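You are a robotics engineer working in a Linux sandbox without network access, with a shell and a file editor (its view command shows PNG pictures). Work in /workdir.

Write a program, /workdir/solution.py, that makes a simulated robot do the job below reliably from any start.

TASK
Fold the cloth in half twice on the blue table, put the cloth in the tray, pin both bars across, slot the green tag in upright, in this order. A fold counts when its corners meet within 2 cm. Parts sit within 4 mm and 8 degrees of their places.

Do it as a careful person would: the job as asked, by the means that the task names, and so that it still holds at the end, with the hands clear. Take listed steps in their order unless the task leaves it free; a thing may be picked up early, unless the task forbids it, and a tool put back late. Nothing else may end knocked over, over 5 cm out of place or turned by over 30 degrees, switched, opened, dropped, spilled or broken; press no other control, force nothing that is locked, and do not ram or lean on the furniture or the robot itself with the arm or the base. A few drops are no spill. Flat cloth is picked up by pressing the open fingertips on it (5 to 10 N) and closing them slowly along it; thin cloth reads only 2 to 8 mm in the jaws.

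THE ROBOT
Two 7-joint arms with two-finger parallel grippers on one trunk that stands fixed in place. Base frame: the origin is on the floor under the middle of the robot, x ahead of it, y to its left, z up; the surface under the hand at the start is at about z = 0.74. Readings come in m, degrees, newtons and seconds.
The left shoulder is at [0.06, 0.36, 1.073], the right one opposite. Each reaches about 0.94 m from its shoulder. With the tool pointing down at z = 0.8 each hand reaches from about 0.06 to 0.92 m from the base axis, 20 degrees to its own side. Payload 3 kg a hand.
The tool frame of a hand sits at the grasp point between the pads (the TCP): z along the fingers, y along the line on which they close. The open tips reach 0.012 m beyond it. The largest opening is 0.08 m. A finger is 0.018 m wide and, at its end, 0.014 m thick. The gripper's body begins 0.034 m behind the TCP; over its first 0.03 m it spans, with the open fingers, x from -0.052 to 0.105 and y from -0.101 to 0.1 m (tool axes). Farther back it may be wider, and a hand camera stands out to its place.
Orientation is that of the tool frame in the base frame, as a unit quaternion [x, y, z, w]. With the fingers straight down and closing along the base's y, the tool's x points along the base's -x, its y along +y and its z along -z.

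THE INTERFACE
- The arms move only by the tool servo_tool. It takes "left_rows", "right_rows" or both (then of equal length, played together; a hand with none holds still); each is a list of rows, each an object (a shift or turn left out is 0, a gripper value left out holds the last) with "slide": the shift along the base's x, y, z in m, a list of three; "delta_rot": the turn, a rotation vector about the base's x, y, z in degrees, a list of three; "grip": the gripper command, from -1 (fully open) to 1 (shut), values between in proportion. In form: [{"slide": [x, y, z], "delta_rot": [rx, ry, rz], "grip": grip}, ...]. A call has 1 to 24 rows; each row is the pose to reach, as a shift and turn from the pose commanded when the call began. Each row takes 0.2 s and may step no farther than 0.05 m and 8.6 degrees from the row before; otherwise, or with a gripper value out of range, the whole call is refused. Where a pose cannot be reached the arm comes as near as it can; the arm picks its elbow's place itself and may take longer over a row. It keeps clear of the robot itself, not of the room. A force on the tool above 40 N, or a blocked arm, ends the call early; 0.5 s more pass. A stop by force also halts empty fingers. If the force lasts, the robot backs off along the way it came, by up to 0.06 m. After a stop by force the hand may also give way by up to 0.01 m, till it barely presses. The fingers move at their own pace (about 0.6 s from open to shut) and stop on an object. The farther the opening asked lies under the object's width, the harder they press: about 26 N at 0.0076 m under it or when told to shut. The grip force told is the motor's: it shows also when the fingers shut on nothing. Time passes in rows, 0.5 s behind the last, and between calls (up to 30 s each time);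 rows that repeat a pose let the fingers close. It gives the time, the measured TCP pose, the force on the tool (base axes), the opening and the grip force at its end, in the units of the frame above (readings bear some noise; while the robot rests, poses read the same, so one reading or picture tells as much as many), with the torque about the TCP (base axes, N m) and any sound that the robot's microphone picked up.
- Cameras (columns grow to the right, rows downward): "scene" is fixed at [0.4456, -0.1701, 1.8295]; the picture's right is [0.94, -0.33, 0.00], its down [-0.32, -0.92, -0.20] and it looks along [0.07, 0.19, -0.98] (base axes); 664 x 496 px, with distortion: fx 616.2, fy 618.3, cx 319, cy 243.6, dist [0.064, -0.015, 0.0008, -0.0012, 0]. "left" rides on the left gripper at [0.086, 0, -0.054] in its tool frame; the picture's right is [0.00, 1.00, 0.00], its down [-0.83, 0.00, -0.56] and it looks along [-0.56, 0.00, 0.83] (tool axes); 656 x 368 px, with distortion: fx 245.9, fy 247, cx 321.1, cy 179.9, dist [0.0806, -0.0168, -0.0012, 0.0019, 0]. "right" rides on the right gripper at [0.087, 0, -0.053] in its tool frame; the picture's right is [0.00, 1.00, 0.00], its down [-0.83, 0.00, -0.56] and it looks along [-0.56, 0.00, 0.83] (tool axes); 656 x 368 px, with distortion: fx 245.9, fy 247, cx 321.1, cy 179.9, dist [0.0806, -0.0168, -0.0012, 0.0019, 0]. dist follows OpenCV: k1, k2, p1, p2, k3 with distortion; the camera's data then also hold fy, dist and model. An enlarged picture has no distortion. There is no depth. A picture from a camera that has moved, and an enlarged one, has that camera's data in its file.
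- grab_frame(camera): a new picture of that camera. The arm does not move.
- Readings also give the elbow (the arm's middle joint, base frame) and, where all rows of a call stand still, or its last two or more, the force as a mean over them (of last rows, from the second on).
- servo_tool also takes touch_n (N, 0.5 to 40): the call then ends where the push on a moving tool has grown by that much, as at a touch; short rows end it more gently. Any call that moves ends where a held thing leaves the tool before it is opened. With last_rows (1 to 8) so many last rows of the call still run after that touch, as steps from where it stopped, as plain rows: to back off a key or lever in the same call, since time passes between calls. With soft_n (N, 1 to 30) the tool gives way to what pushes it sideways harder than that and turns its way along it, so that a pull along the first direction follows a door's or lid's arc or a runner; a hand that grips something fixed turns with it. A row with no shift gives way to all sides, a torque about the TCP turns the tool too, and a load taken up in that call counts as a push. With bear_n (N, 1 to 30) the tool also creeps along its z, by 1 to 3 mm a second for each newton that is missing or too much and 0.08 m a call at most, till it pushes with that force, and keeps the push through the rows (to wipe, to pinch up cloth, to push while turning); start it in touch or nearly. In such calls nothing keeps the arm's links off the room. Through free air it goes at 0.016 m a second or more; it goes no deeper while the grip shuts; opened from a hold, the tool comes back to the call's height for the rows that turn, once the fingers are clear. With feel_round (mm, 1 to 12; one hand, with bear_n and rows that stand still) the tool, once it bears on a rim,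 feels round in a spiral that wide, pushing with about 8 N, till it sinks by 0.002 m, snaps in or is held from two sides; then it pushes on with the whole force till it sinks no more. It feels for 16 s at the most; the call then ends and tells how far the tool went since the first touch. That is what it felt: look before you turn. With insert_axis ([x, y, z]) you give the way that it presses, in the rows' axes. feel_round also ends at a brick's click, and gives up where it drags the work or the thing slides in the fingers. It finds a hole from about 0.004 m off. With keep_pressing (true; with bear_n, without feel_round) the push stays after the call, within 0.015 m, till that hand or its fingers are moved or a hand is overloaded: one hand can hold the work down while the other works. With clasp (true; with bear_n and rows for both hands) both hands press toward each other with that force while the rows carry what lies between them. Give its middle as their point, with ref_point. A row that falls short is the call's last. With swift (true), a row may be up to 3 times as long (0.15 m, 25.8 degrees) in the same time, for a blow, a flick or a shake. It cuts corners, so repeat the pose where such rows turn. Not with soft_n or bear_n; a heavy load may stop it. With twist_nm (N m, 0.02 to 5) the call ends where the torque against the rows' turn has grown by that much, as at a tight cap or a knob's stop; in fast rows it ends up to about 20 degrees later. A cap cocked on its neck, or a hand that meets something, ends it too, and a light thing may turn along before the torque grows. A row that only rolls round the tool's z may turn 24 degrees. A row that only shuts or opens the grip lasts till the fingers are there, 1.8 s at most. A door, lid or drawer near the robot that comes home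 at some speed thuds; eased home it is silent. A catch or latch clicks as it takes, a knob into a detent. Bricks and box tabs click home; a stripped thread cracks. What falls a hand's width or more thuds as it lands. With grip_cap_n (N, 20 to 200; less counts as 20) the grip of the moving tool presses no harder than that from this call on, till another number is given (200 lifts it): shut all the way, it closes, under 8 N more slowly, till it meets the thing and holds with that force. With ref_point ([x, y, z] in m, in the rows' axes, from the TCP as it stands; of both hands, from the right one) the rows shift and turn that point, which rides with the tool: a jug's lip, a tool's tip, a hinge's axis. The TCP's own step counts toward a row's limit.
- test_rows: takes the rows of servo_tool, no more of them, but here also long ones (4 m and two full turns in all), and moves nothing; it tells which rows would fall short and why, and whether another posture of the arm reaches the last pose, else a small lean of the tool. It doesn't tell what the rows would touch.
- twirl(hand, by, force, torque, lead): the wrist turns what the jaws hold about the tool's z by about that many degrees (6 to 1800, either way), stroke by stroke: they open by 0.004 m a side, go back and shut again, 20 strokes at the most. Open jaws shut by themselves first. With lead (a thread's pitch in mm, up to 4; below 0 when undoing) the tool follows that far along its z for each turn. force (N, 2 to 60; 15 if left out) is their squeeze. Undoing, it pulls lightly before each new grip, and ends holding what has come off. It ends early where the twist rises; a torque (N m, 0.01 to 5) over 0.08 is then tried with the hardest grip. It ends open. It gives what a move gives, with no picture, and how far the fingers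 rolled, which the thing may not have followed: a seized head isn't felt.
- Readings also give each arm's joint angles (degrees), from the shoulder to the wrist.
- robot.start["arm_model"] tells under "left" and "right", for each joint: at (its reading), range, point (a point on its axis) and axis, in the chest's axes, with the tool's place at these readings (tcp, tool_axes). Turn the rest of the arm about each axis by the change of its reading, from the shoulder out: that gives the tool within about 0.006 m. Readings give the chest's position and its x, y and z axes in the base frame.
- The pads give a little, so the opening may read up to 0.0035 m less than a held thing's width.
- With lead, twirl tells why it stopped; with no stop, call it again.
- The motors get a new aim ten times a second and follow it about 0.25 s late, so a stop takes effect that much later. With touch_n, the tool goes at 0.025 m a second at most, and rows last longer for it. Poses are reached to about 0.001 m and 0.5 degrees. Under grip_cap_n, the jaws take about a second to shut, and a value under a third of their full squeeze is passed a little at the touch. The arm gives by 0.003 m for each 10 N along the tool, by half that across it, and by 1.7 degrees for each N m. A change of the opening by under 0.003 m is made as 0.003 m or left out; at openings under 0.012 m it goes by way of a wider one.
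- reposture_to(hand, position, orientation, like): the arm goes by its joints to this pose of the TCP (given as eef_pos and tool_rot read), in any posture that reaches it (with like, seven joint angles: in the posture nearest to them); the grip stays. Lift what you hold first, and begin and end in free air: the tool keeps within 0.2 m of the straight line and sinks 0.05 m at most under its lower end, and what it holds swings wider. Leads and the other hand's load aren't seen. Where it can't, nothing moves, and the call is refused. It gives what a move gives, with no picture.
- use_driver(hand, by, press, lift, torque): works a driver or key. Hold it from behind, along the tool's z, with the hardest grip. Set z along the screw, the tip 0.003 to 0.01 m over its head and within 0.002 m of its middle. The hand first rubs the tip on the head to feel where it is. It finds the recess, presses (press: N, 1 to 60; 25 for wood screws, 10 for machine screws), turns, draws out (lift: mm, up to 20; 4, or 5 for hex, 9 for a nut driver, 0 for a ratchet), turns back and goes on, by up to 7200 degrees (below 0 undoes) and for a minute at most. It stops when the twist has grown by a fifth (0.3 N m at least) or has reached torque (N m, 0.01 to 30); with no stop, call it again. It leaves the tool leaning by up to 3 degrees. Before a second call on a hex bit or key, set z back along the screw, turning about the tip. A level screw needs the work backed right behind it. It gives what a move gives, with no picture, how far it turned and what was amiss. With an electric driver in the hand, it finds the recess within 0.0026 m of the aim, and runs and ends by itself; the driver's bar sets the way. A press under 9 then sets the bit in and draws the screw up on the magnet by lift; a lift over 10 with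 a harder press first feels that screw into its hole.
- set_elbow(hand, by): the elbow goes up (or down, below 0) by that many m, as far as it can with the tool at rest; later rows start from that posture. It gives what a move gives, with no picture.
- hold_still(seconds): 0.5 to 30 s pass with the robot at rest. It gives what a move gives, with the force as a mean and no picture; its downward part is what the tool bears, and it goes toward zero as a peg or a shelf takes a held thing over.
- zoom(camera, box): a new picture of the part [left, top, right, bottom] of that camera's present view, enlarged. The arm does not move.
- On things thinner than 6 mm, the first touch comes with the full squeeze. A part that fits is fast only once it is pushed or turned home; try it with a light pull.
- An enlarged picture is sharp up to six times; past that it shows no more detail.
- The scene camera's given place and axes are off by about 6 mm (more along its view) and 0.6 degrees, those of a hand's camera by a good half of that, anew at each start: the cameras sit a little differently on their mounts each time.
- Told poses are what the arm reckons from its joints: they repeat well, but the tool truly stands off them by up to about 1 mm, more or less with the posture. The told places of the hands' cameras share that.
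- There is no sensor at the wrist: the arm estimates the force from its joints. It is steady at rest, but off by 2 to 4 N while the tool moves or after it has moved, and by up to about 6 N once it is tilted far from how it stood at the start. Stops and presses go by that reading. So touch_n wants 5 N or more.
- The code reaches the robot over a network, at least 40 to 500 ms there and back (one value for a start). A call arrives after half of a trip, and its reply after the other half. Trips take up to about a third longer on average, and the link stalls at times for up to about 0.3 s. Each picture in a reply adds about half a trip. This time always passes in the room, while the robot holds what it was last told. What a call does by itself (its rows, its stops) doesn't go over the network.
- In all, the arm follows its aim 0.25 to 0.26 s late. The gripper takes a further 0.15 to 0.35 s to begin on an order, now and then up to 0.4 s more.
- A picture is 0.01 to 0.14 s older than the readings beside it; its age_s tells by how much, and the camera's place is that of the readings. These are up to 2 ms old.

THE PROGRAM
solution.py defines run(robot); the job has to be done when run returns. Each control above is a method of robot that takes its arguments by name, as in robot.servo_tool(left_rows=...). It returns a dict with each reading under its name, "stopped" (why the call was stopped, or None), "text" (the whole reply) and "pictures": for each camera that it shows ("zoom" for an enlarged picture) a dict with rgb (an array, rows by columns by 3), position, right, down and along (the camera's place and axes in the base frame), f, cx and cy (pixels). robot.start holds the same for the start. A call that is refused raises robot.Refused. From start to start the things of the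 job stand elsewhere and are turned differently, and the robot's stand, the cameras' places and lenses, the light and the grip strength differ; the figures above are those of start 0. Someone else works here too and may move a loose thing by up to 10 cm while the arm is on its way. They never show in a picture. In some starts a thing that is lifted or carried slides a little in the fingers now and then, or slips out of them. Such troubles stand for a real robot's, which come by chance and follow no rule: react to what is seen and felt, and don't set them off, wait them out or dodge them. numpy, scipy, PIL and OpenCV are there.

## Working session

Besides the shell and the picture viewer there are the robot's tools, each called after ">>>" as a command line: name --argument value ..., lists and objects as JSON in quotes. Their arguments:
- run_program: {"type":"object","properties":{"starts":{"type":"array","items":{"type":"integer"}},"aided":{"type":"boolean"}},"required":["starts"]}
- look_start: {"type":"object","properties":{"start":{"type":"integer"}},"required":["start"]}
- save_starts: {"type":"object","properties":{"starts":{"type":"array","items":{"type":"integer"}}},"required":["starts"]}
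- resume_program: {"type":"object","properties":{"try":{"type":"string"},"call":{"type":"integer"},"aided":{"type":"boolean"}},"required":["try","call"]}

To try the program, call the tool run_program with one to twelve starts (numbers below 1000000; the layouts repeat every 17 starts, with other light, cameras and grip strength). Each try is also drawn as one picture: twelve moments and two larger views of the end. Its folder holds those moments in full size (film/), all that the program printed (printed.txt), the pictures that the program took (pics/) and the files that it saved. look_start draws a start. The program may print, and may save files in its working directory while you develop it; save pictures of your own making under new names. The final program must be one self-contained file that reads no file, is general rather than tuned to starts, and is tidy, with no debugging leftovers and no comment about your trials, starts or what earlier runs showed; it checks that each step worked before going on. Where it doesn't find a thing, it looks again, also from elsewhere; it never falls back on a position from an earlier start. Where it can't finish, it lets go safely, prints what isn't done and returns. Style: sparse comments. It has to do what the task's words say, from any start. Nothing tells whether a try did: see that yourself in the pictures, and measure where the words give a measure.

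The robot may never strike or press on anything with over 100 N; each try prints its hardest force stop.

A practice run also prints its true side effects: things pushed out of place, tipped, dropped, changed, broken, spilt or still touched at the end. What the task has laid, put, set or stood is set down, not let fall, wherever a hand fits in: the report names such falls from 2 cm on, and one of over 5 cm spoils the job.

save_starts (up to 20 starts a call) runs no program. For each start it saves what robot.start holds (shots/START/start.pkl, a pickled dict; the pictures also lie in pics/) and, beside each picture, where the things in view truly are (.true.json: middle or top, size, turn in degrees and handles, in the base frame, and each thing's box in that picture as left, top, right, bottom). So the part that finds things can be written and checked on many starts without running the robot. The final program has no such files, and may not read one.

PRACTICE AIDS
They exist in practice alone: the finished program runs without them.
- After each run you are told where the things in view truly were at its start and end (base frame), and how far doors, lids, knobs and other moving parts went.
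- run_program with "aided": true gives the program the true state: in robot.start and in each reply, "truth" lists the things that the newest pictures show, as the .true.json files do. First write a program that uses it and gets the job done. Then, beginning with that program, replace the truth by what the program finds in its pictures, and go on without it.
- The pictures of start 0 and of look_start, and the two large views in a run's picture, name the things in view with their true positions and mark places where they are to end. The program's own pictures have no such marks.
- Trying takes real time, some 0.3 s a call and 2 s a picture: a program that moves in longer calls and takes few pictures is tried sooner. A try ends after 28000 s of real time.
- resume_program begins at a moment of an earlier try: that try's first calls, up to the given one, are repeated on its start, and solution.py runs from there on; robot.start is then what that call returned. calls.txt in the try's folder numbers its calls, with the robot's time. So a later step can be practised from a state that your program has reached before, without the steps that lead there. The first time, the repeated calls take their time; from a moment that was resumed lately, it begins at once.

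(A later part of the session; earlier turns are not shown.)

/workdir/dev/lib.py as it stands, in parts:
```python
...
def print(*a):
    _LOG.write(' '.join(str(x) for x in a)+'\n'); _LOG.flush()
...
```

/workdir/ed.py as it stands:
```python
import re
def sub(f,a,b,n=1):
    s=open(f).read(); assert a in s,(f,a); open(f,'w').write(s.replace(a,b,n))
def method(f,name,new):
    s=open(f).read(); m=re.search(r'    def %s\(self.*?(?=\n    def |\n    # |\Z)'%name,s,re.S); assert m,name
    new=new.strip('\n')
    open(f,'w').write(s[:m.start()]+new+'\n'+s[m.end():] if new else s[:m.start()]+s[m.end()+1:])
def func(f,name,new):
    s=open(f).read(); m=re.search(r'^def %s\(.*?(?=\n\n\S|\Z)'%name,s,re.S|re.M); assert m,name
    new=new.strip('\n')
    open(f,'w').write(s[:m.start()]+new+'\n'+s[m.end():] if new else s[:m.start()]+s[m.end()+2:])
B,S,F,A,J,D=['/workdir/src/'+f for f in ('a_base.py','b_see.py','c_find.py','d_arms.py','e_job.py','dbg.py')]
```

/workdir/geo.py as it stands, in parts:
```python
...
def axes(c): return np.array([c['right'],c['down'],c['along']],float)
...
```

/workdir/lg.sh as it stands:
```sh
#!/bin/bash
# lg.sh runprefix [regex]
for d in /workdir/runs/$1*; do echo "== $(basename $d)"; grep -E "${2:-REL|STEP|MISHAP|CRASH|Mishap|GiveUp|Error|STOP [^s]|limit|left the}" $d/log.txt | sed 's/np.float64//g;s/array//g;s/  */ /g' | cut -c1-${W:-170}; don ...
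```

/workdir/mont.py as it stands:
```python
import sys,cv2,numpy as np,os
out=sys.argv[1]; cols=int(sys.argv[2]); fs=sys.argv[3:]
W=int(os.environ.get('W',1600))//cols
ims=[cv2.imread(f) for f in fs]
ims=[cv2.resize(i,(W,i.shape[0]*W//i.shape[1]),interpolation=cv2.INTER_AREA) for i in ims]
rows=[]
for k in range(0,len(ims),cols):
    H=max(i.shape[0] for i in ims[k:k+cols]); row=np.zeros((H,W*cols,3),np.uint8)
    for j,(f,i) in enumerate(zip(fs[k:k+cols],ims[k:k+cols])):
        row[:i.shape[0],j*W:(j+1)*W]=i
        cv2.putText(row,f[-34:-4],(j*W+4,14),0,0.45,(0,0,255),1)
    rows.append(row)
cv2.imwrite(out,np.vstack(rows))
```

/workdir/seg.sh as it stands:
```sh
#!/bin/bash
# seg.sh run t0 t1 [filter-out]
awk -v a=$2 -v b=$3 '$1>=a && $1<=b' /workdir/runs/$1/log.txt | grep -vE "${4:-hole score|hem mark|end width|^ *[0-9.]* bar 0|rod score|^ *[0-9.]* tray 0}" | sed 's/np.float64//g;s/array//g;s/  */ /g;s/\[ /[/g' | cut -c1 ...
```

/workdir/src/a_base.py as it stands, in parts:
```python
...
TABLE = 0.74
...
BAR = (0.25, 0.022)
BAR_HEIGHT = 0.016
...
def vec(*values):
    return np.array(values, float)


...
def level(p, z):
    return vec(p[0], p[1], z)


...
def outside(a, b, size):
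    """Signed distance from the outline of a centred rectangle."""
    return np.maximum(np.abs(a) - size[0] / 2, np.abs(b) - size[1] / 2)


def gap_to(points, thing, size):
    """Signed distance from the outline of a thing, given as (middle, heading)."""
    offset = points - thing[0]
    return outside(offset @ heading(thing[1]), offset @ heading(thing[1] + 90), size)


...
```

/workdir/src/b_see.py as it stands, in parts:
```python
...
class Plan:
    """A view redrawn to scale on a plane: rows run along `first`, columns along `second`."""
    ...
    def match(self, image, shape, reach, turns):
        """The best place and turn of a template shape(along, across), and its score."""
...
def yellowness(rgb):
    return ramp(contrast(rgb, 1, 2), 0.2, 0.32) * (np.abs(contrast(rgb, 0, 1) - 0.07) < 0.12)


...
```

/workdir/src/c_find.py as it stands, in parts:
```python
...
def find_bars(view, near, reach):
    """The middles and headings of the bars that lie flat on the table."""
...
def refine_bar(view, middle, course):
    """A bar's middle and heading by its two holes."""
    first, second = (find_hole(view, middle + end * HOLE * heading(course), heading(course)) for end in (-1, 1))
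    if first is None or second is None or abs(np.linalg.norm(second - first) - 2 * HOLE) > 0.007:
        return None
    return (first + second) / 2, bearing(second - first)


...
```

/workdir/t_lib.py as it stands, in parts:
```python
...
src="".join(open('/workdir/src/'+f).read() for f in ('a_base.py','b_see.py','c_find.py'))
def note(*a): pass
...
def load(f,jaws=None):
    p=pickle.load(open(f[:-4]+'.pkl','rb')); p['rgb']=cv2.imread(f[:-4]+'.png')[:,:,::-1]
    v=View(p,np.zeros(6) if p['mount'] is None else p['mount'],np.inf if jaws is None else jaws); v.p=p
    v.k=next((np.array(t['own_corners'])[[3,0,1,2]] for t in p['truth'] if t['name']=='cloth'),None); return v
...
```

>>> run_program --starts '[0,1,5,6,7,12]' --aided true

```text
start 0: the program ran to its end; ended at 381 s after 118 calls; force stops 0; side effects: none; picture: runs/099_start0/film.png
truly, at the start (base frame, m): cloth middle [0.53, -0.129, 0.741], its own corners [[0.395, 0.058, 0.741], [0.396, -0.302, 0.742], [0.656, -0.311, 0.741], [0.655, 0.049, 0.741]], 100% lying open; blue table top [0.649, 0.315, 0.74], turned -90.0 degrees; tray top [0.545, 0.215, 0.744], turned -90.0 degrees; keeper bar middle [0.703, -0.179, 0.748], turned -86.0 degrees; keeper bar middle [0.805, -0.166, 0.748], turned -99.0 degrees; green tag middle [0.705, 0.03, 0.78], turned -90.0 degrees; tray middle [0.539, 0.215, 0.767], turned -90.0 degrees; leaflet middle [0.843, 0.325, 0.873], turned -90.0 degrees; swatch pad middle [0.6, 0.415, 0.752], turned -180.0 degrees; binding roll middle [0.46, 0.415, 0.756], turned 90.0 degrees; red tag middle [0.765, 0.03, 0.78], turned -90.0 degrees; brown mailer right inner wall middle [0.52, 0.514, 0.741], turned to 0.0 degrees (shut 90.0, open 0.0);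 brown mailer right wall top middle [0.52, 0.545, 0.741], turned to 0.0 degrees (shut 90.0, open 0.0); brown mailer right back ear middle [0.612, 0.582, 0.741], turned to 0.0 degrees (shut 90.0, open 0.0); brown mailer right outer wall middle [0.52, 0.578, 0.741], turned to 0.0 degrees (shut 90.0, open 0.0)
truly, at the end (base frame, m): cloth middle [0.484, -0.13, 0.748], its own corners [[0.571, 0.054, 0.741], [0.334, -0.195, 0.724], [0.476, -0.318, 0.741], [0.543, -0.01, 0.754]], 53% lying open; blue table top [0.649, 0.315, 0.74], turned -90.0 degrees; tray top [0.545, 0.215, 0.744], turned -90.0 degrees; keeper bar middle [0.703, -0.179, 0.748], turned -86.0 degrees; keeper bar middle [0.805, -0.166, 0.748], turned -99.0 degrees; green tag middle [0.705, 0.03, 0.78], turned -90.0 degrees; tray middle [0.539, 0.215, 0.767], turned -90.0 degrees; red tag middle [0.765, 0.03, 0.78], turned -90.0 degrees; label roll middle [0.89, -0.055, 0.76], turned 90.0 degrees; label roll middle [0.898, -0.13, 0.76], turned 90.0 degrees; swatch pad middle [0.6, 0.415, 0.752], turned -180.0 degrees; binding roll middle [0.46, 0.415, 0.756], turned 90.0 degrees; label roll middle [0.89, -0.205, 0.76], turned 90.0 degrees; leaflet middle [0.843, 0.325, 0.873], turned -90.0 degrees
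truly, parts that move: brown mailer right inner wall turns from 90 (shut) to 0 (open) degrees: 0 at the start, 0 to 0 on the way, 0 at the end; brown mailer right wall top turns from 90 (shut) to 0 (open) degrees: 0 at the start, 0 to 0 on the way, 0 at the end; brown mailer right back ear turns from 90 (shut) to 0 (open) degrees: 0 at the start, 0 to 0 on the way, 0 at the end; brown mailer right outer wall turns from 90 (shut) to 0 (open) degrees: 0 at the start, 0 to 0 on the way, 0 at the end

start 1: the program ran to its end; ended at 321 s after 122 calls; force stops 0; side effects: none; picture: runs/099_start1/film.png
truly, at the start (base frame, m): cloth middle [0.53, -0.129, 0.741], its own corners [[0.395, 0.058, 0.741], [0.396, -0.302, 0.742], [0.656, -0.311, 0.741], [0.655, 0.049, 0.741]], 100% lying open; blue table top [0.649, 0.315, 0.74], turned -90.0 degrees; tray top [0.545, 0.215, 0.744], turned -90.0 degrees; keeper bar middle [0.702, -0.175, 0.748], turned -90.0 degrees; keeper bar middle [0.801, -0.191, 0.748], turned -79.0 degrees; green tag middle [0.705, 0.03, 0.78], turned -90.0 degrees; tray middle [0.539, 0.215, 0.767], turned -90.0 degrees; leaflet middle [0.843, 0.325, 0.873], turned -90.0 degrees; red tag middle [0.765, 0.03, 0.78], turned -90.0 degrees; swatch pad middle [0.6, 0.415, 0.752], turned -180.0 degrees; binding roll middle [0.46, 0.415, 0.756], turned 90.0 degrees; label roll middle [0.898, -0.28, 0.76], turned 90.0 degrees; label roll middle [0.89, -0.205, 0.76], turned 90.0 degrees; label roll middle [0.898, -0.13, 0.76], turned 90.0 degrees; brown mailer right inner wall middle [0.52, 0.514, 0.741], turned to 0.0 degrees (shut 90.0, open 0.0); label roll middle [0.89, -0.055, 0.76], turned 90.0 degrees
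truly, at the end (base frame, m): cloth middle [0.553, -0.148, 0.746], its own corners [[0.606, 0.059, 0.741], [0.374, -0.211, 0.743], [0.511, -0.339, 0.741], [0.69, -0.081, 0.744]], 75% lying open; blue table top [0.649, 0.315, 0.74], turned -90.0 degrees; tray top [0.545, 0.215, 0.744], turned -90.0 degrees; keeper bar middle [0.702, -0.175, 0.748], turned -90.0 degrees; keeper bar middle [0.801, -0.191, 0.748], turned -79.0 degrees; green tag middle [0.705, 0.03, 0.78], turned -90.0 degrees; red tag middle [0.765, 0.03, 0.78], turned -90.0 degrees; tray middle [0.539, 0.215, 0.767], turned -90.0 degrees; label roll middle [0.89, -0.055, 0.76], turned 90.0 degrees; label roll middle [0.898, -0.13, 0.76], turned 90.0 degrees; label roll middle [0.89, -0.205, 0.76], turned 90.0 degrees; label roll middle [0.898, -0.28, 0.76], turned 90.0 degrees; leaflet middle [0.843, 0.325, 0.873], turned -90.0 degrees; swatch pad middle [0.6, 0.415, 0.752], turned -180.0 degrees
truly, parts that move: brown mailer right inner wall turns from 90 (shut) to 0 (open) degrees: 0 at the start, 0 to 0 on the way, 0 at the end

start 5: the program ran to its end; ended at 364 s after 120 calls; force stops 0; side effects: none; picture: runs/099_start5/film.png
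truly, at the start (base frame, m): cloth middle [0.53, -0.029, 0.741], its own corners [[0.395, 0.158, 0.741], [0.396, -0.202, 0.742], [0.656, -0.211, 0.741], [0.655, 0.149, 0.741]], 100% lying open; blue table top [0.649, 0.415, 0.74], turned -90.0 degrees; tray top [0.545, 0.315, 0.744], turned -90.0 degrees; keeper bar middle [0.704, -0.103, 0.748], turned -91.0 degrees; keeper bar middle [0.796, -0.103, 0.748], turned 71.0 degrees; green tag middle [0.705, 0.13, 0.78], turned -90.0 degrees; tray middle [0.539, 0.315, 0.767], turned -90.0 degrees; swatch pad middle [0.6, 0.515, 0.752], turned -180.0 degrees; binding roll middle [0.46, 0.515, 0.756], turned 90.0 degrees; leaflet middle [0.843, 0.425, 0.873], turned -90.0 degrees; red tag middle [0.765, 0.13, 0.78], turned -90.0 degrees; brown mailer right inner wall middle [0.52, 0.614, 0.741], turned to 0.0 degrees (shut 90.0, open 0.0); brown mailer right wall top middle [0.52, 0.645, 0.741], turned to 0.0 degrees (shut 90.0, open 0.0); brown mailer right outer wall middle [0.52, 0.678, 0.741], turned to 0.0 degrees (shut 90.0, open 0.0); brown mailer right back ear middle [0.611, 0.682, 0.741], turned to 0.0 degrees (shut 90.0, open 0.0)
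truly, at the end (base frame, m): cloth middle [0.628, -0.06, 0.747], its own corners [[0.523, 0.115, 0.741], [0.619, -0.226, 0.742], [0.721, -0.225, 0.741], [0.593, 0.077, 0.741]], 42% lying open; blue table top [0.649, 0.415, 0.74], turned -90.0 degrees; tray top [0.545, 0.315, 0.744], turned -90.0 degrees; keeper bar middle [0.719, -0.101, 0.748], turned -83.0 degrees; keeper bar middle [0.797, -0.102, 0.748], turned 71.0 degrees; green tag middle [0.705, 0.13, 0.78], turned -90.0 degrees; red tag middle [0.765, 0.13, 0.78], turned -90.0 degrees; tray middle [0.539, 0.315, 0.767], turned -90.0 degrees; label roll middle [0.898, -0.18, 0.76], turned 90.0 degrees; label roll middle [0.89, -0.105, 0.76], turned 90.0 degrees; label roll middle [0.898, -0.03, 0.76], turned 90.0 degrees; label roll middle [0.89, 0.045, 0.76], turned 90.0 degrees; swatch pad middle [0.6, 0.515, 0.752], turned -180.0 degrees; leaflet middle [0.843, 0.425, 0.873], turned -90.0 degrees
truly, parts that move: brown mailer right inner wall turns from 90 (shut) to 0 (open) degrees: 0 at the start, 0 to 0 on the way, 0 at the end; brown mailer right wall top turns from 90 (shut) to 0 (open) degrees: 0 at the start, 0 to 0 on the way, 0 at the end; brown mailer right outer wall turns from 90 (shut) to 0 (open) degrees: 0 at the start, 0 to 0 on the way, 0 at the end; brown mailer right back ear turns from 90 (shut) to 0 (open) degrees: 0 at the start, 0 to 0 on the way, 0 at the end

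start 6: the program ran to its end; ended at 347 s after 118 calls; force stops 0; side effects: none; picture: runs/099_start6/film.png
truly, at the start (base frame, m): cloth middle [0.506, -0.116, 0.741], its own corners [[0.37, 0.07, 0.741], [0.373, -0.29, 0.742], [0.633, -0.297, 0.741], [0.63, 0.062, 0.741]], 100% lying open; blue table top [0.649, 0.315, 0.74], turned -90.0 degrees; tray top [0.545, 0.215, 0.744], turned -90.0 degrees; keeper bar middle [0.694, -0.161, 0.748], turned -91.0 degrees; keeper bar middle [0.815, -0.198, 0.748], turned -94.0 degrees; green tag middle [0.705, 0.03, 0.78], turned -90.0 degrees; tray middle [0.539, 0.215, 0.767], turned -90.0 degrees; red tag middle [0.765, 0.03, 0.78], turned -90.0 degrees; binding roll middle [0.46, 0.415, 0.756], turned 90.0 degrees; swatch pad middle [0.6, 0.415, 0.752], turned -180.0 degrees; leaflet middle [0.843, 0.325, 0.873], turned -90.0 degrees
truly, at the end (base frame, m): cloth middle [0.501, -0.112, 0.744], its own corners [[0.579, 0.08, 0.741], [0.329, -0.148, 0.707], [0.438, -0.308, 0.741], [0.675, -0.044, 0.741]], 78% lying open; blue table top [0.649, 0.315, 0.74], turned -90.0 degrees; tray top [0.545, 0.215, 0.744], turned -90.0 degrees; keeper bar middle [0.694, -0.161, 0.748], turned -91.0 degrees; keeper bar middle [0.815, -0.198, 0.748], turned -94.0 degrees; green tag middle [0.705, 0.03, 0.78], turned -90.0 degrees; red tag middle [0.765, 0.03, 0.78], turned -90.0 degrees; tray middle [0.539, 0.215, 0.767], turned -90.0 degrees; label roll middle [0.89, -0.055, 0.76], turned 90.0 degrees; label roll middle [0.898, -0.13, 0.76], turned 90.0 degrees; label roll middle [0.89, -0.205, 0.76], turned 90.0 degrees; swatch pad middle [0.6, 0.415, 0.752], turned -180.0 degrees; leaflet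 middle [0.843, 0.325, 0.873], turned -90.0 degrees; binding roll middle [0.46, 0.415, 0.756], turned 90.0 degrees; label roll middle [0.898, -0.28, 0.76], turned 90.0 degrees

start 7: the program ran to its end; ended at 356 s after 118 calls; force stops 0; side effects: none; picture: runs/099_start7/film.png
truly, at the start (base frame, m): cloth middle [0.512, -0.065, 0.741], its own corners [[0.366, 0.113, 0.741], [0.389, -0.246, 0.742], [0.649, -0.239, 0.741], [0.626, 0.12, 0.741]], 100% lying open; blue table top [0.649, 0.365, 0.74], turned -90.0 degrees; tray top [0.545, 0.265, 0.744], turned -90.0 degrees; keeper bar middle [0.821, -0.1, 0.748], turned -89.0 degrees; keeper bar middle [0.696, -0.148, 0.748], turned -88.0 degrees; green tag middle [0.705, 0.08, 0.78], turned -90.0 degrees; tray middle [0.539, 0.265, 0.767], turned -90.0 degrees; binding roll middle [0.46, 0.465, 0.756], turned 90.0 degrees; swatch pad middle [0.6, 0.465, 0.752], turned -180.0 degrees; red tag middle [0.765, 0.08, 0.78], turned -90.0 degrees; leaflet middle [0.843, 0.375, 0.873], turned -90.0 degrees
truly, at the end (base frame, m): cloth middle [0.475, -0.039, 0.746], its own corners [[0.344, 0.126, 0.741], [0.412, -0.22, 0.742], [0.638, -0.161, 0.741], [0.487, 0.108, 0.741]], 71% lying open; blue table top [0.649, 0.365, 0.74], turned -90.0 degrees; tray top [0.545, 0.265, 0.744], turned -90.0 degrees; keeper bar middle [0.821, -0.1, 0.748], turned -89.0 degrees; keeper bar middle [0.696, -0.148, 0.748], turned -88.0 degrees; green tag middle [0.705, 0.08, 0.78], turned -90.0 degrees; tray middle [0.539, 0.265, 0.767], turned -90.0 degrees; red tag middle [0.765, 0.08, 0.78], turned -90.0 degrees; binding roll middle [0.46, 0.465, 0.756], turned 90.0 degrees; label roll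 middle [0.89, -0.155, 0.76], turned 90.0 degrees; label roll middle [0.898, -0.23, 0.76], turned 90.0 degrees; label roll middle [0.898, -0.08, 0.76], turned 90.0 degrees; swatch pad middle [0.6, 0.465, 0.752], turned -180.0 degrees; label roll middle [0.89, -0.005, 0.76], turned 90.0 degrees

start 12: the program ran to its end; ended at 337 s after 117 calls; force stops 0; side effects: none; picture: runs/099_start12/film.png
truly, at the start (base frame, m): cloth middle [0.523, -0.094, 0.741], its own corners [[0.38, 0.086, 0.741], [0.397, -0.273, 0.742], [0.657, -0.269, 0.741], [0.64, 0.089, 0.741]], 100% lying open; blue table top [0.649, 0.365, 0.74], turned -90.0 degrees; tray top [0.545, 0.265, 0.744], turned -90.0 degrees; keeper bar middle [0.699, -0.15, 0.748], turned -96.0 degrees; keeper bar middle [0.804, -0.018, 0.748], turned -91.0 degrees; green tag middle [0.705, 0.08, 0.78], turned -90.0 degrees; tray middle [0.539, 0.265, 0.767], turned -90.0 degrees; leaflet middle [0.843, 0.375, 0.873], turned -90.0 degrees; swatch pad middle [0.6, 0.465, 0.752], turned -180.0 degrees; red tag middle [0.765, 0.08, 0.78], turned -90.0 degrees; brown mailer right inner wall middle [0.52, 0.564, 0.741], turned to 0.0 degrees (shut 90.0, open 0.0); brown mailer right wall top middle [0.52, 0.595, 0.741], turned to 0.0 degrees (shut 90.0, open 0.0)
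truly, at the end (base frame, m): cloth middle [0.579, -0.154, 0.746], its own corners [[0.569, 0.048, 0.741], [0.425, -0.278, 0.741], [0.52, -0.309, 0.741], [0.7, -0.025, 0.742]], 60% lying open; blue table top [0.649, 0.365, 0.74], turned -90.0 degrees; tray top [0.545, 0.265, 0.744], turned -90.0 degrees; keeper bar middle [0.699, -0.15, 0.748], turned -96.0 degrees; keeper bar middle [0.804, -0.018, 0.748], turned -91.0 degrees; green tag middle [0.705, 0.08, 0.78], turned -90.0 degrees; red tag middle [0.765, 0.08, 0.78], turned -90.0 degrees; label roll middle [0.89, -0.005, 0.76], turned 90.0 degrees; tray middle [0.539, 0.265, 0.767], turned -90.0 degrees; label roll middle [0.898, -0.08, 0.76], turned 90.0 degrees; label roll middle [0.89, -0.155, 0.76], turned 90.0 degrees; label roll middle [0.898, -0.23, 0.76], turned 90.0 degrees; blue t-shirt middle [0.464, -0.694, 0.786], its own corners (two of the hem, then the upper outer ends) [[0.562, -0.736, 0.742], [0.53, -0.718, 0.741], [0.561, -0.654, 0.77], [0.56, -0.668, 0.744]], the middle of its top edge [0.405, -0.673, 0.819], 13% lying open; leaflet middle [0.843, 0.375, 0.873], turned -90.0 degrees
truly, parts that move: brown mailer right inner wall turns from 90 (shut) to 0 (open) degrees: 0 at the start, 0 to 0 on the way, 0 at the end; brown mailer right wall top turns from 90 (shut) to 0 (open) degrees: 0 at the start, 0 to 0 on the way, 0 at the end
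```

```bash
cd /workdir; W=100 ./lg.sh 099 "REL" | sed 's/^ *[0-9.]* REL//; s/\. / /g; s/\.\]/]/g' | awk '/==/{n=0} n++<9'
```

```text
== 099_start0
 PARAMS 48 26
 e 0 [260 260] [211 217] w 2.5 2.3 [176 179] 
 e 2 [195 258] [149 219] w 2.9 2.3 [129 183] 
 e -2 [210 236] [174 200] w 2.7 2.3 [144 186] 
 e 4 [152 228] [126 201] w 2.5 2.1 [119 192] 
 e -4 [157 230] [129 188] w 4.0 2.5 [ 96 154] 
 e 6 [150 164] [109 157] w 3.2 1.7 [ 86 131] 
 e -6 [156 128] [120 95] w 4.0 3.4 [70 76] 
== 099_start1
 PARAMS 40 30
 e 0 [260 260] [217 219] w 1.8 2.5 [190 188] 
 e 2 [238 192] [214 188] w 2.9 0.0 [179 193] 
 e -2 [207 188] [179 184] w 2.9 0.0 [145 192] 
 e 4 [212 188] [196 182] w 3.2 0.0 [165 190] 
 e -4 [227 186] [213 183] w 1.8 0.0 [191 182] 
 e 6 [230 185] [210 176] w 2.2 0.0 [181 184] 4 (right hand): the held thing
 e -6 [205 181] [187 175] w 2.5 0.0 [154 179] 
== 099_start12
 PARAMS 44 22
 e 0 [260 260] [213 219] w 2.3 2.3 [176 180] 
 e 2 [190 198] [153 182] w 2.5 2.5 [132 172] 
 e -2 [134 170] [120 154] w 2.9 2.9 [103 128] 
 e 4 [116 220] [ 85 187] w 7.4 2.2 [ 19 173] 
 e -4 [ 88 222] [ 89 188] w 2.9 2.2 [ 72 169] 
 e 6 [101 170] [103 142] w 2.9 2.9 [105 85] 
 e -6 [140 97] [138 73] w 3.2 3.2 [132 43] 
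== 099_start5
 PARAMS 44 30
 e 0 [260 260] [215 218] w 2.4 2.2 [171 178] 
 e 2 [189 191] [169 167] w 3.1 2.4 [153 139] 
 e -2 [246 131] [199 120] w 8.6 2.9 [170 115] 
 e 4 [204 129] [170 116] w 3.1 5.0 [132 96] 
 e -4 [154 137] [117 92] w 2.4 3.1 [ 94 129] 
 e 6 [104 123] [110 117] w 2.4 2.4 [108 84] 
 e -6 [111 115] [ 91 110] w 4.3 2.9 [80 87] 
== 099_start6
 PARAMS 44 26
 e 0 [260 260] [210 217] w 2.1 2.1 [175 182] 
 e 2 [242 224] [211 203] w 2.4 2.4 [184 171] 
 e -2 [237 244] [198 202] w 2.4 2.1 [188 181] 
 e 4 [243 187] [195 156] w 2.4 2.4 [175 132] 
 e -4 [234 135] [200 120] w 2.4 3.2 [169 90] 
 e 6 [256 201] [183 154] w 1.8 2.4 [170 142] 
 e -6 [161 250] [141 218] w 2.1 2.1 [157 188] 
== 099_start7
 PARAMS 40 26
 e 0 [260 260] [214 221] w 2.5 2.2 [173 180] 
 e 2 [191 193] [153 192] w 2.5 0.0 [129 195] 
 e -2 [161 162] [147 170] w 4.0 3.0 [105 141] 
 e 4 [169 194] [120 176] w 4.0 2.5 [109 146] 
 e -4 [125 173] [ 97 144] w 2.0 2.5 [ 66 112] 
 e 6 [ 74 201] [ 87 193] w 2.7 2.0 [ 81 173] 
 e -6 [ 95 173] [ 72 138] w 4.7 3.7 [ 79 103] 
```

```bash
cd /workdir && for r in 097_start70 097_start72 097_start76 097_start79 097_start82 096_start51 096_start55; do grep -A4 "REL strip miss" runs/$r/log.txt | head -4 | grep mv | sed 's/J\[[^]]*\]//g;s/F\[[^]]*\]//g;s/  */ /g' | sed -n 2,3p; grep -B3 "REL draped" runs/$r/log.txt | grep mv | sed 's/J\[[^]]*\]//g;s/  */ /g' | sed -n '1p;4p'; done
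```

```text
 143.5 mv l [578.1 -89.1 755.5] w40.0 | r [ 581. -378.6 758.3] w39.7 
 155.4 mv l [578.1 -89.2 755.6] w2.3 | r [ 581. -378.9 758.6] w2.0 
 78.2 mv l [579.8 -84. 757.9] w2.3 F[2 0 0] | r [ 579.3 -382.4 759.8] w2.6 F[1 0 1] 
 166.6 mv l [ 455. -103.3 757.3] w2.3 F[ 1 0 -1] | r [ 456.5 -393.3 761.8] w2.0 F[ 0 -1 1] 
 111.8 mv l [528.1 115.3 755.1] w39.9 | r [ 529.1 -175.9 758. ] w39.6 
 118.6 mv l [528.2 115.3 755.3] w2.4 | r [ 529.3 -176. 758. ] w2.1 
 64.0 mv l [528.2 119.7 757.4] w2.4 F[0 0 1] | r [ 528.4 -177.4 759.3] w2.1 F[0 2 0] 
 129.1 mv l [397. 101.6 758.1] w2.4 F[0 1 0] | r [ 400.7 -190. 761.1] w2.1 F[ 1 3 -1] 
 136.5 mv l [527.4 -38.4 756.1] w39.9 | r [ 530. -328. 758.1] w39.9 
 138.9 mv l [528.3 -38.6 756.2] w2.1 | r [ 530. -327.9 758.4] w2.1 
 67.6 mv l [529. -33.4 759.2] w2.4 F[1 2 2] | r [ 528.6 -330.6 759.7] w2.1 F[3 0 1] 
 149.4 mv l [401.7 -52.7 759.6] w2.1 F[2 0 0] | r [ 402.6 -342.1 761. ] w2.1 F[ 1 -1 1] 
 131.1 mv l [579.3 62.7 755.7] w40.0 | r [ 581.7 -227. 757.9] w40.0 
 138.1 mv l [579.5 62.9 755.7] w2.6 | r [ 581.6 -226.8 758.1] w2.0 
 68.4 mv l [579.8 66.5 758.9] w2.0 F[0 0 1] | r [ 578.9 -226.7 760.5] w2.0 F[0 1 2] 
 148.6 mv l [450.6 48.8 758.7] w2.6 F[ 0 0 -1] | r [ 451.3 -239.8 761.3] w2.0 F[1 1 1] 
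 135.7 mv l [539.5 17.3 754.7] w39.9 | r [ 530.6 -274.6 757.9] w39.5 
 143.0 mv l [540. 17.1 754.8] w3.0 | r [ 530.5 -274.9 757.9] w2.3 
 73.5 mv l [528.3 19. 757.6] w2.3 F[ 0 0 -1] | r [ 529. -280.6 760. ] w2.3 F[-1 2 2] 
 154.4 mv l [399.4 -0.4 757.2] w2.7 F[1 0 0] | r [ 403.4 -292.2 760.7] w2.3 F[-1 1 1] 
 160.3 mv l [528.8 18. 754.8] w39.7 | r [ 530.8 -273.8 757.7] w39.4 
 167.7 mv l [528.8 17.8 754.8] w2.3 | r [ 530.7 -273.7 757.9] w2.0 
 83.4 mv l [528.2 20.9 758. ] w2.6 F[0 1 1] | r [ 528.6 -276.2 759.9] w2.6 F[2 1 0] 
 179.2 mv l [392.7 3.5 757.2] w2.3 F[1 0 1] | r [ 393.3 -288.6 761.3] w2.0 F[ 1 0 -1] 
 117.9 mv l [532. 114.6 755.6] w40.0 | r [ 534.9 -172.9 757.9] w39.6 
 120.6 mv l [532.1 114.4 755.6] w2.2 | r [ 534.8 -172.9 758. ] w2.0 
 68.5 mv l [531.9 118.1 758.5] w2.2 F[ 0 -2 2] | r [ 531.6 -176.3 760. ] w2.2 F[0 0 2] 
 132.2 mv l [394.5 98. 759. ] w2.2 F[ 0 -2 1] | r [ 395.6 -190.1 761.4] w2.0 F[0 0 2] 
```

```bash
cd /workdir && cp -r src src_bak7 && cat t_lib.py && python3 - <<'E'
exec(open('t_lib.py').read())
E
W=1300 python3 mont.py view/b.png 2 runs/097_start71/010_r.png runs/097_start71/011_r.png; W=150 ./seg.sh 097_start71 89 120 xxx | grep -v mv | head -20
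```

```text
import os,pickle,sys,glob
src="".join(open('/workdir/src/'+f).read() for f in ('a_base.py','b_see.py','c_find.py'))
def note(*a): pass
exec(src)
np.set_printoptions(precision=1,suppress=True,linewidth=200)
def load(f,jaws=None):
    p=pickle.load(open(f[:-4]+'.pkl','rb')); p['rgb']=cv2.imread(f[:-4]+'.png')[:,:,::-1]
    v=View(p,np.zeros(6) if p['mount'] is None else p['mount'],np.inf if jaws is None else jaws); v.p=p
    v.k=next((np.array(t['own_corners'])[[3,0,1,2]] for t in p['truth'] if t['name']=='cloth'),None); return v
def tile(ims,cols,out='/workdir/view/a.png'):
    ims=[np.clip(i if i.ndim==3 else np.dstack([i]*3),0,255).astype(np.uint8) for i in ims]
    while len(ims)%cols: ims.append(ims[0]*0)
    cv2.imwrite(out,np.vstack([np.hstack(ims[r:r+cols]) for r in range(0,len(ims),cols)])[:,:,::-1])
 91.3 pic 011_r
 93.3 pic 012_r
 96.1 pic 013_r
 98.9 pic 014_r
 101.5 pic 015_r
 101.5 CRASH lf.lay_out_rod, "right") | ~~~~~~~~~~~~^^^^^^^^^^^^^^^^^^^^^^^^^^^ | File "solution.py", line 804, in attempt | return step() | File "sol
```

View /workdir/view/b.png

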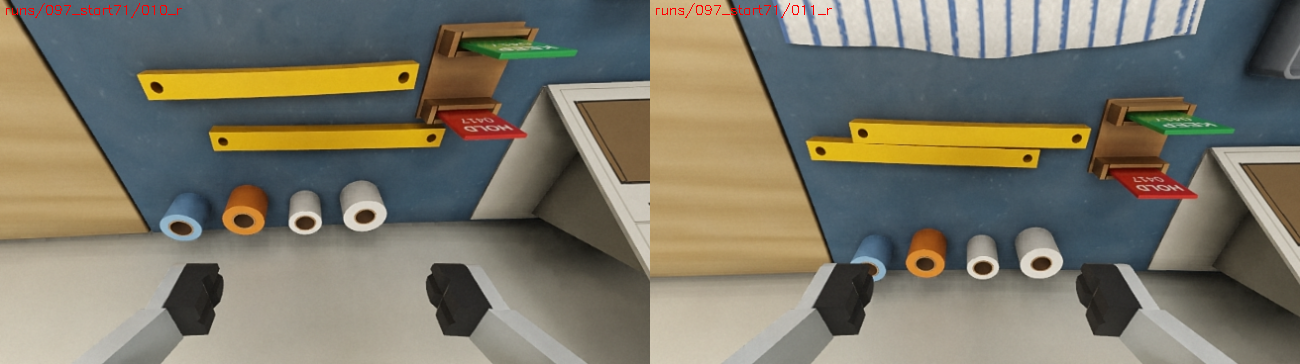

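```bash
cd /workdir && cat t_bars.py | head -30; python3 - <<'E'
exec(open('t_lib.py').read().replace("def note(*a): pass","def note(*a): print('   ',*a)").replace("exec(src)","exec(src.replace('score < 0.17','score < 0.05'))"))
for n in ('011','012','013','014'):
    v=load('runs/097_start71/%s_r.png'%n,0.08); print(n,[(t['centre'],t['yaw']) for t in v.p['truth'] if t['name']=='keeper bar'])
    for b in find_bars(v,vec(0.78,-0.12,0.756),0.2): print(b[0]*1000,b[1],refine_bar(v,*b))
E
```

```text
from t_lib import *
for d in sys.argv[1:]:
    last=None
    for f in sorted(glob.glob(d+'/*_r.pkl'))[:9]:
        p=pickle.load(open(f,'rb')); b=sorted((tuple(t['centre']),t['yaw']) for t in p['truth'] if t['name']=='keeper bar')
        if b!=last: print(f[5:],b)
        last=b
011 [([0.798, -0.145, 0.748], 88.0), ([0.776, -0.096, 0.748], -92.0)]
    bar 0.06
    bar 0.2
      hole score 0.15
      hole score 0.26
[777. -15. 756.] 87.0 None
      hole score 0.5
      hole score 0.5
[ 798. -144.  756.] 87.0 (array([ 0.8, -0.1,  0.8]), 87.31724913605368)
012 [([0.798, -0.145, 0.748], 88.0), ([0.776, -0.096, 0.748], -92.0)]
013 [([0.798, -0.145, 0.748], 88.0), ([0.776, -0.096, 0.748], -92.0)]
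    bar 0.05
    bar 0.28
      hole score 0.5
      hole score 0.49
[ 798. -147.  756.] 87.0 (array([ 0.8, -0.1,  0.8]), 87.25351949377203)
      hole score 0.5
      hole score 0.5
[774. -96. 756.] 87.0 (array([ 0.8, -0.1,  0.8]), 87.8872530910097)
014 [([0.798, -0.145, 0.748], 88.0), ([0.776, -0.096, 0.748], -92.0)]
```

```bash
cd /workdir && python3 - <<'E'
from ed import *
func(F,'find_bars','''
def find_bars(view, near, reach):
    """The middles and headings of the bars that lie flat on the table."""
    def shape(a, b):
        d = outside(a, b, BAR)
        return (d < 0) - 0.5 * (np.abs(d - 0.01) < 0.006)

    plan = Plan(view, level(near, TABLE + BAR_HEIGHT), (reach + 0.13,) * 2, 0.003)
    yellow, bars = yellowness(plan.rgb), []
    for _ in range(2):
        place, yaw, score = plan.match(yellow, shape, 0.15, range(0, 180, 3))
        note("bar", round(score, 2))  # dbg
        if score < 0.33:
            break
        yellow[gap_to(plan.points, (place, yaw), BAR) < 0.002] = 0
        bars.append((place, yaw))
    return bars
''')
E
cat > t_fb.py <<'E'
S=[]
exec(open('t_lib.py').read().replace("def note(*a): pass","def note(*a): S.append(a[1])"))
from multiprocessing import Pool
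def one(f):
    v=load(f,0.08); S.clear()
    if v.p['widths']['right']<0.07: return None
    T=[vec(*t['centre']) for t in v.p['truth'] if t['name']=='keeper bar' and t['centre'][2]<0.75]
    c=v.eye-v.axes[2]*(v.eye[2]-0.756)/v.axes[2][2]
    B=find_bars(v,c,0.2); out=[]
    for b,s in zip(B,S):
        e=min([np.linalg.norm((b[0]-t)[:2]) for t in T],default=1); out.append((f,'hit' if e<0.012 else 'off %.0f'%(e*1000),s))
    if len(S)>len(B): out.append((f,'rest',S[-1]))
    return out
fs=sorted(glob.glob('runs/097*/00[7-9]_r.pkl')+glob.glob('runs/09[67]*/01[0-3]_r.pkl'))
R=[x for o in Pool(8).map(one,fs) if o for x in o]
for k in ('hit','rest'): print(k,np.percentile([r[2] for r in R if r[1]==k],[0,5,25,50,75,95,100])*100)
for r in R:
    if r[1][:3]=='off': print(r)
E
nproc; time python3 t_fb.py
```

```text
2
hit [39. 44. 53. 56. 58. 63. 64.]
rest [ 1.   2.8  4.5  9.  12.  26.4 30. ]
('runs/097_start70/012_r.pkl', 'off 41', 0.34)
('runs/097_start71/007_r.pkl', 'off 21', 0.52)
('runs/097_start72/012_r.pkl', 'off 30', 0.4)
('runs/097_start76/007_r.pkl', 'off 17', 0.46)
('runs/097_start77/007_r.pkl', 'off 19', 0.48)
('runs/097_start78/007_r.pkl', 'off 31', 0.42)
('runs/097_start78/007_r.pkl', 'off 38', 0.4)
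real	0m13.830s
user	0m26.437s
sys	0m0.354s
```

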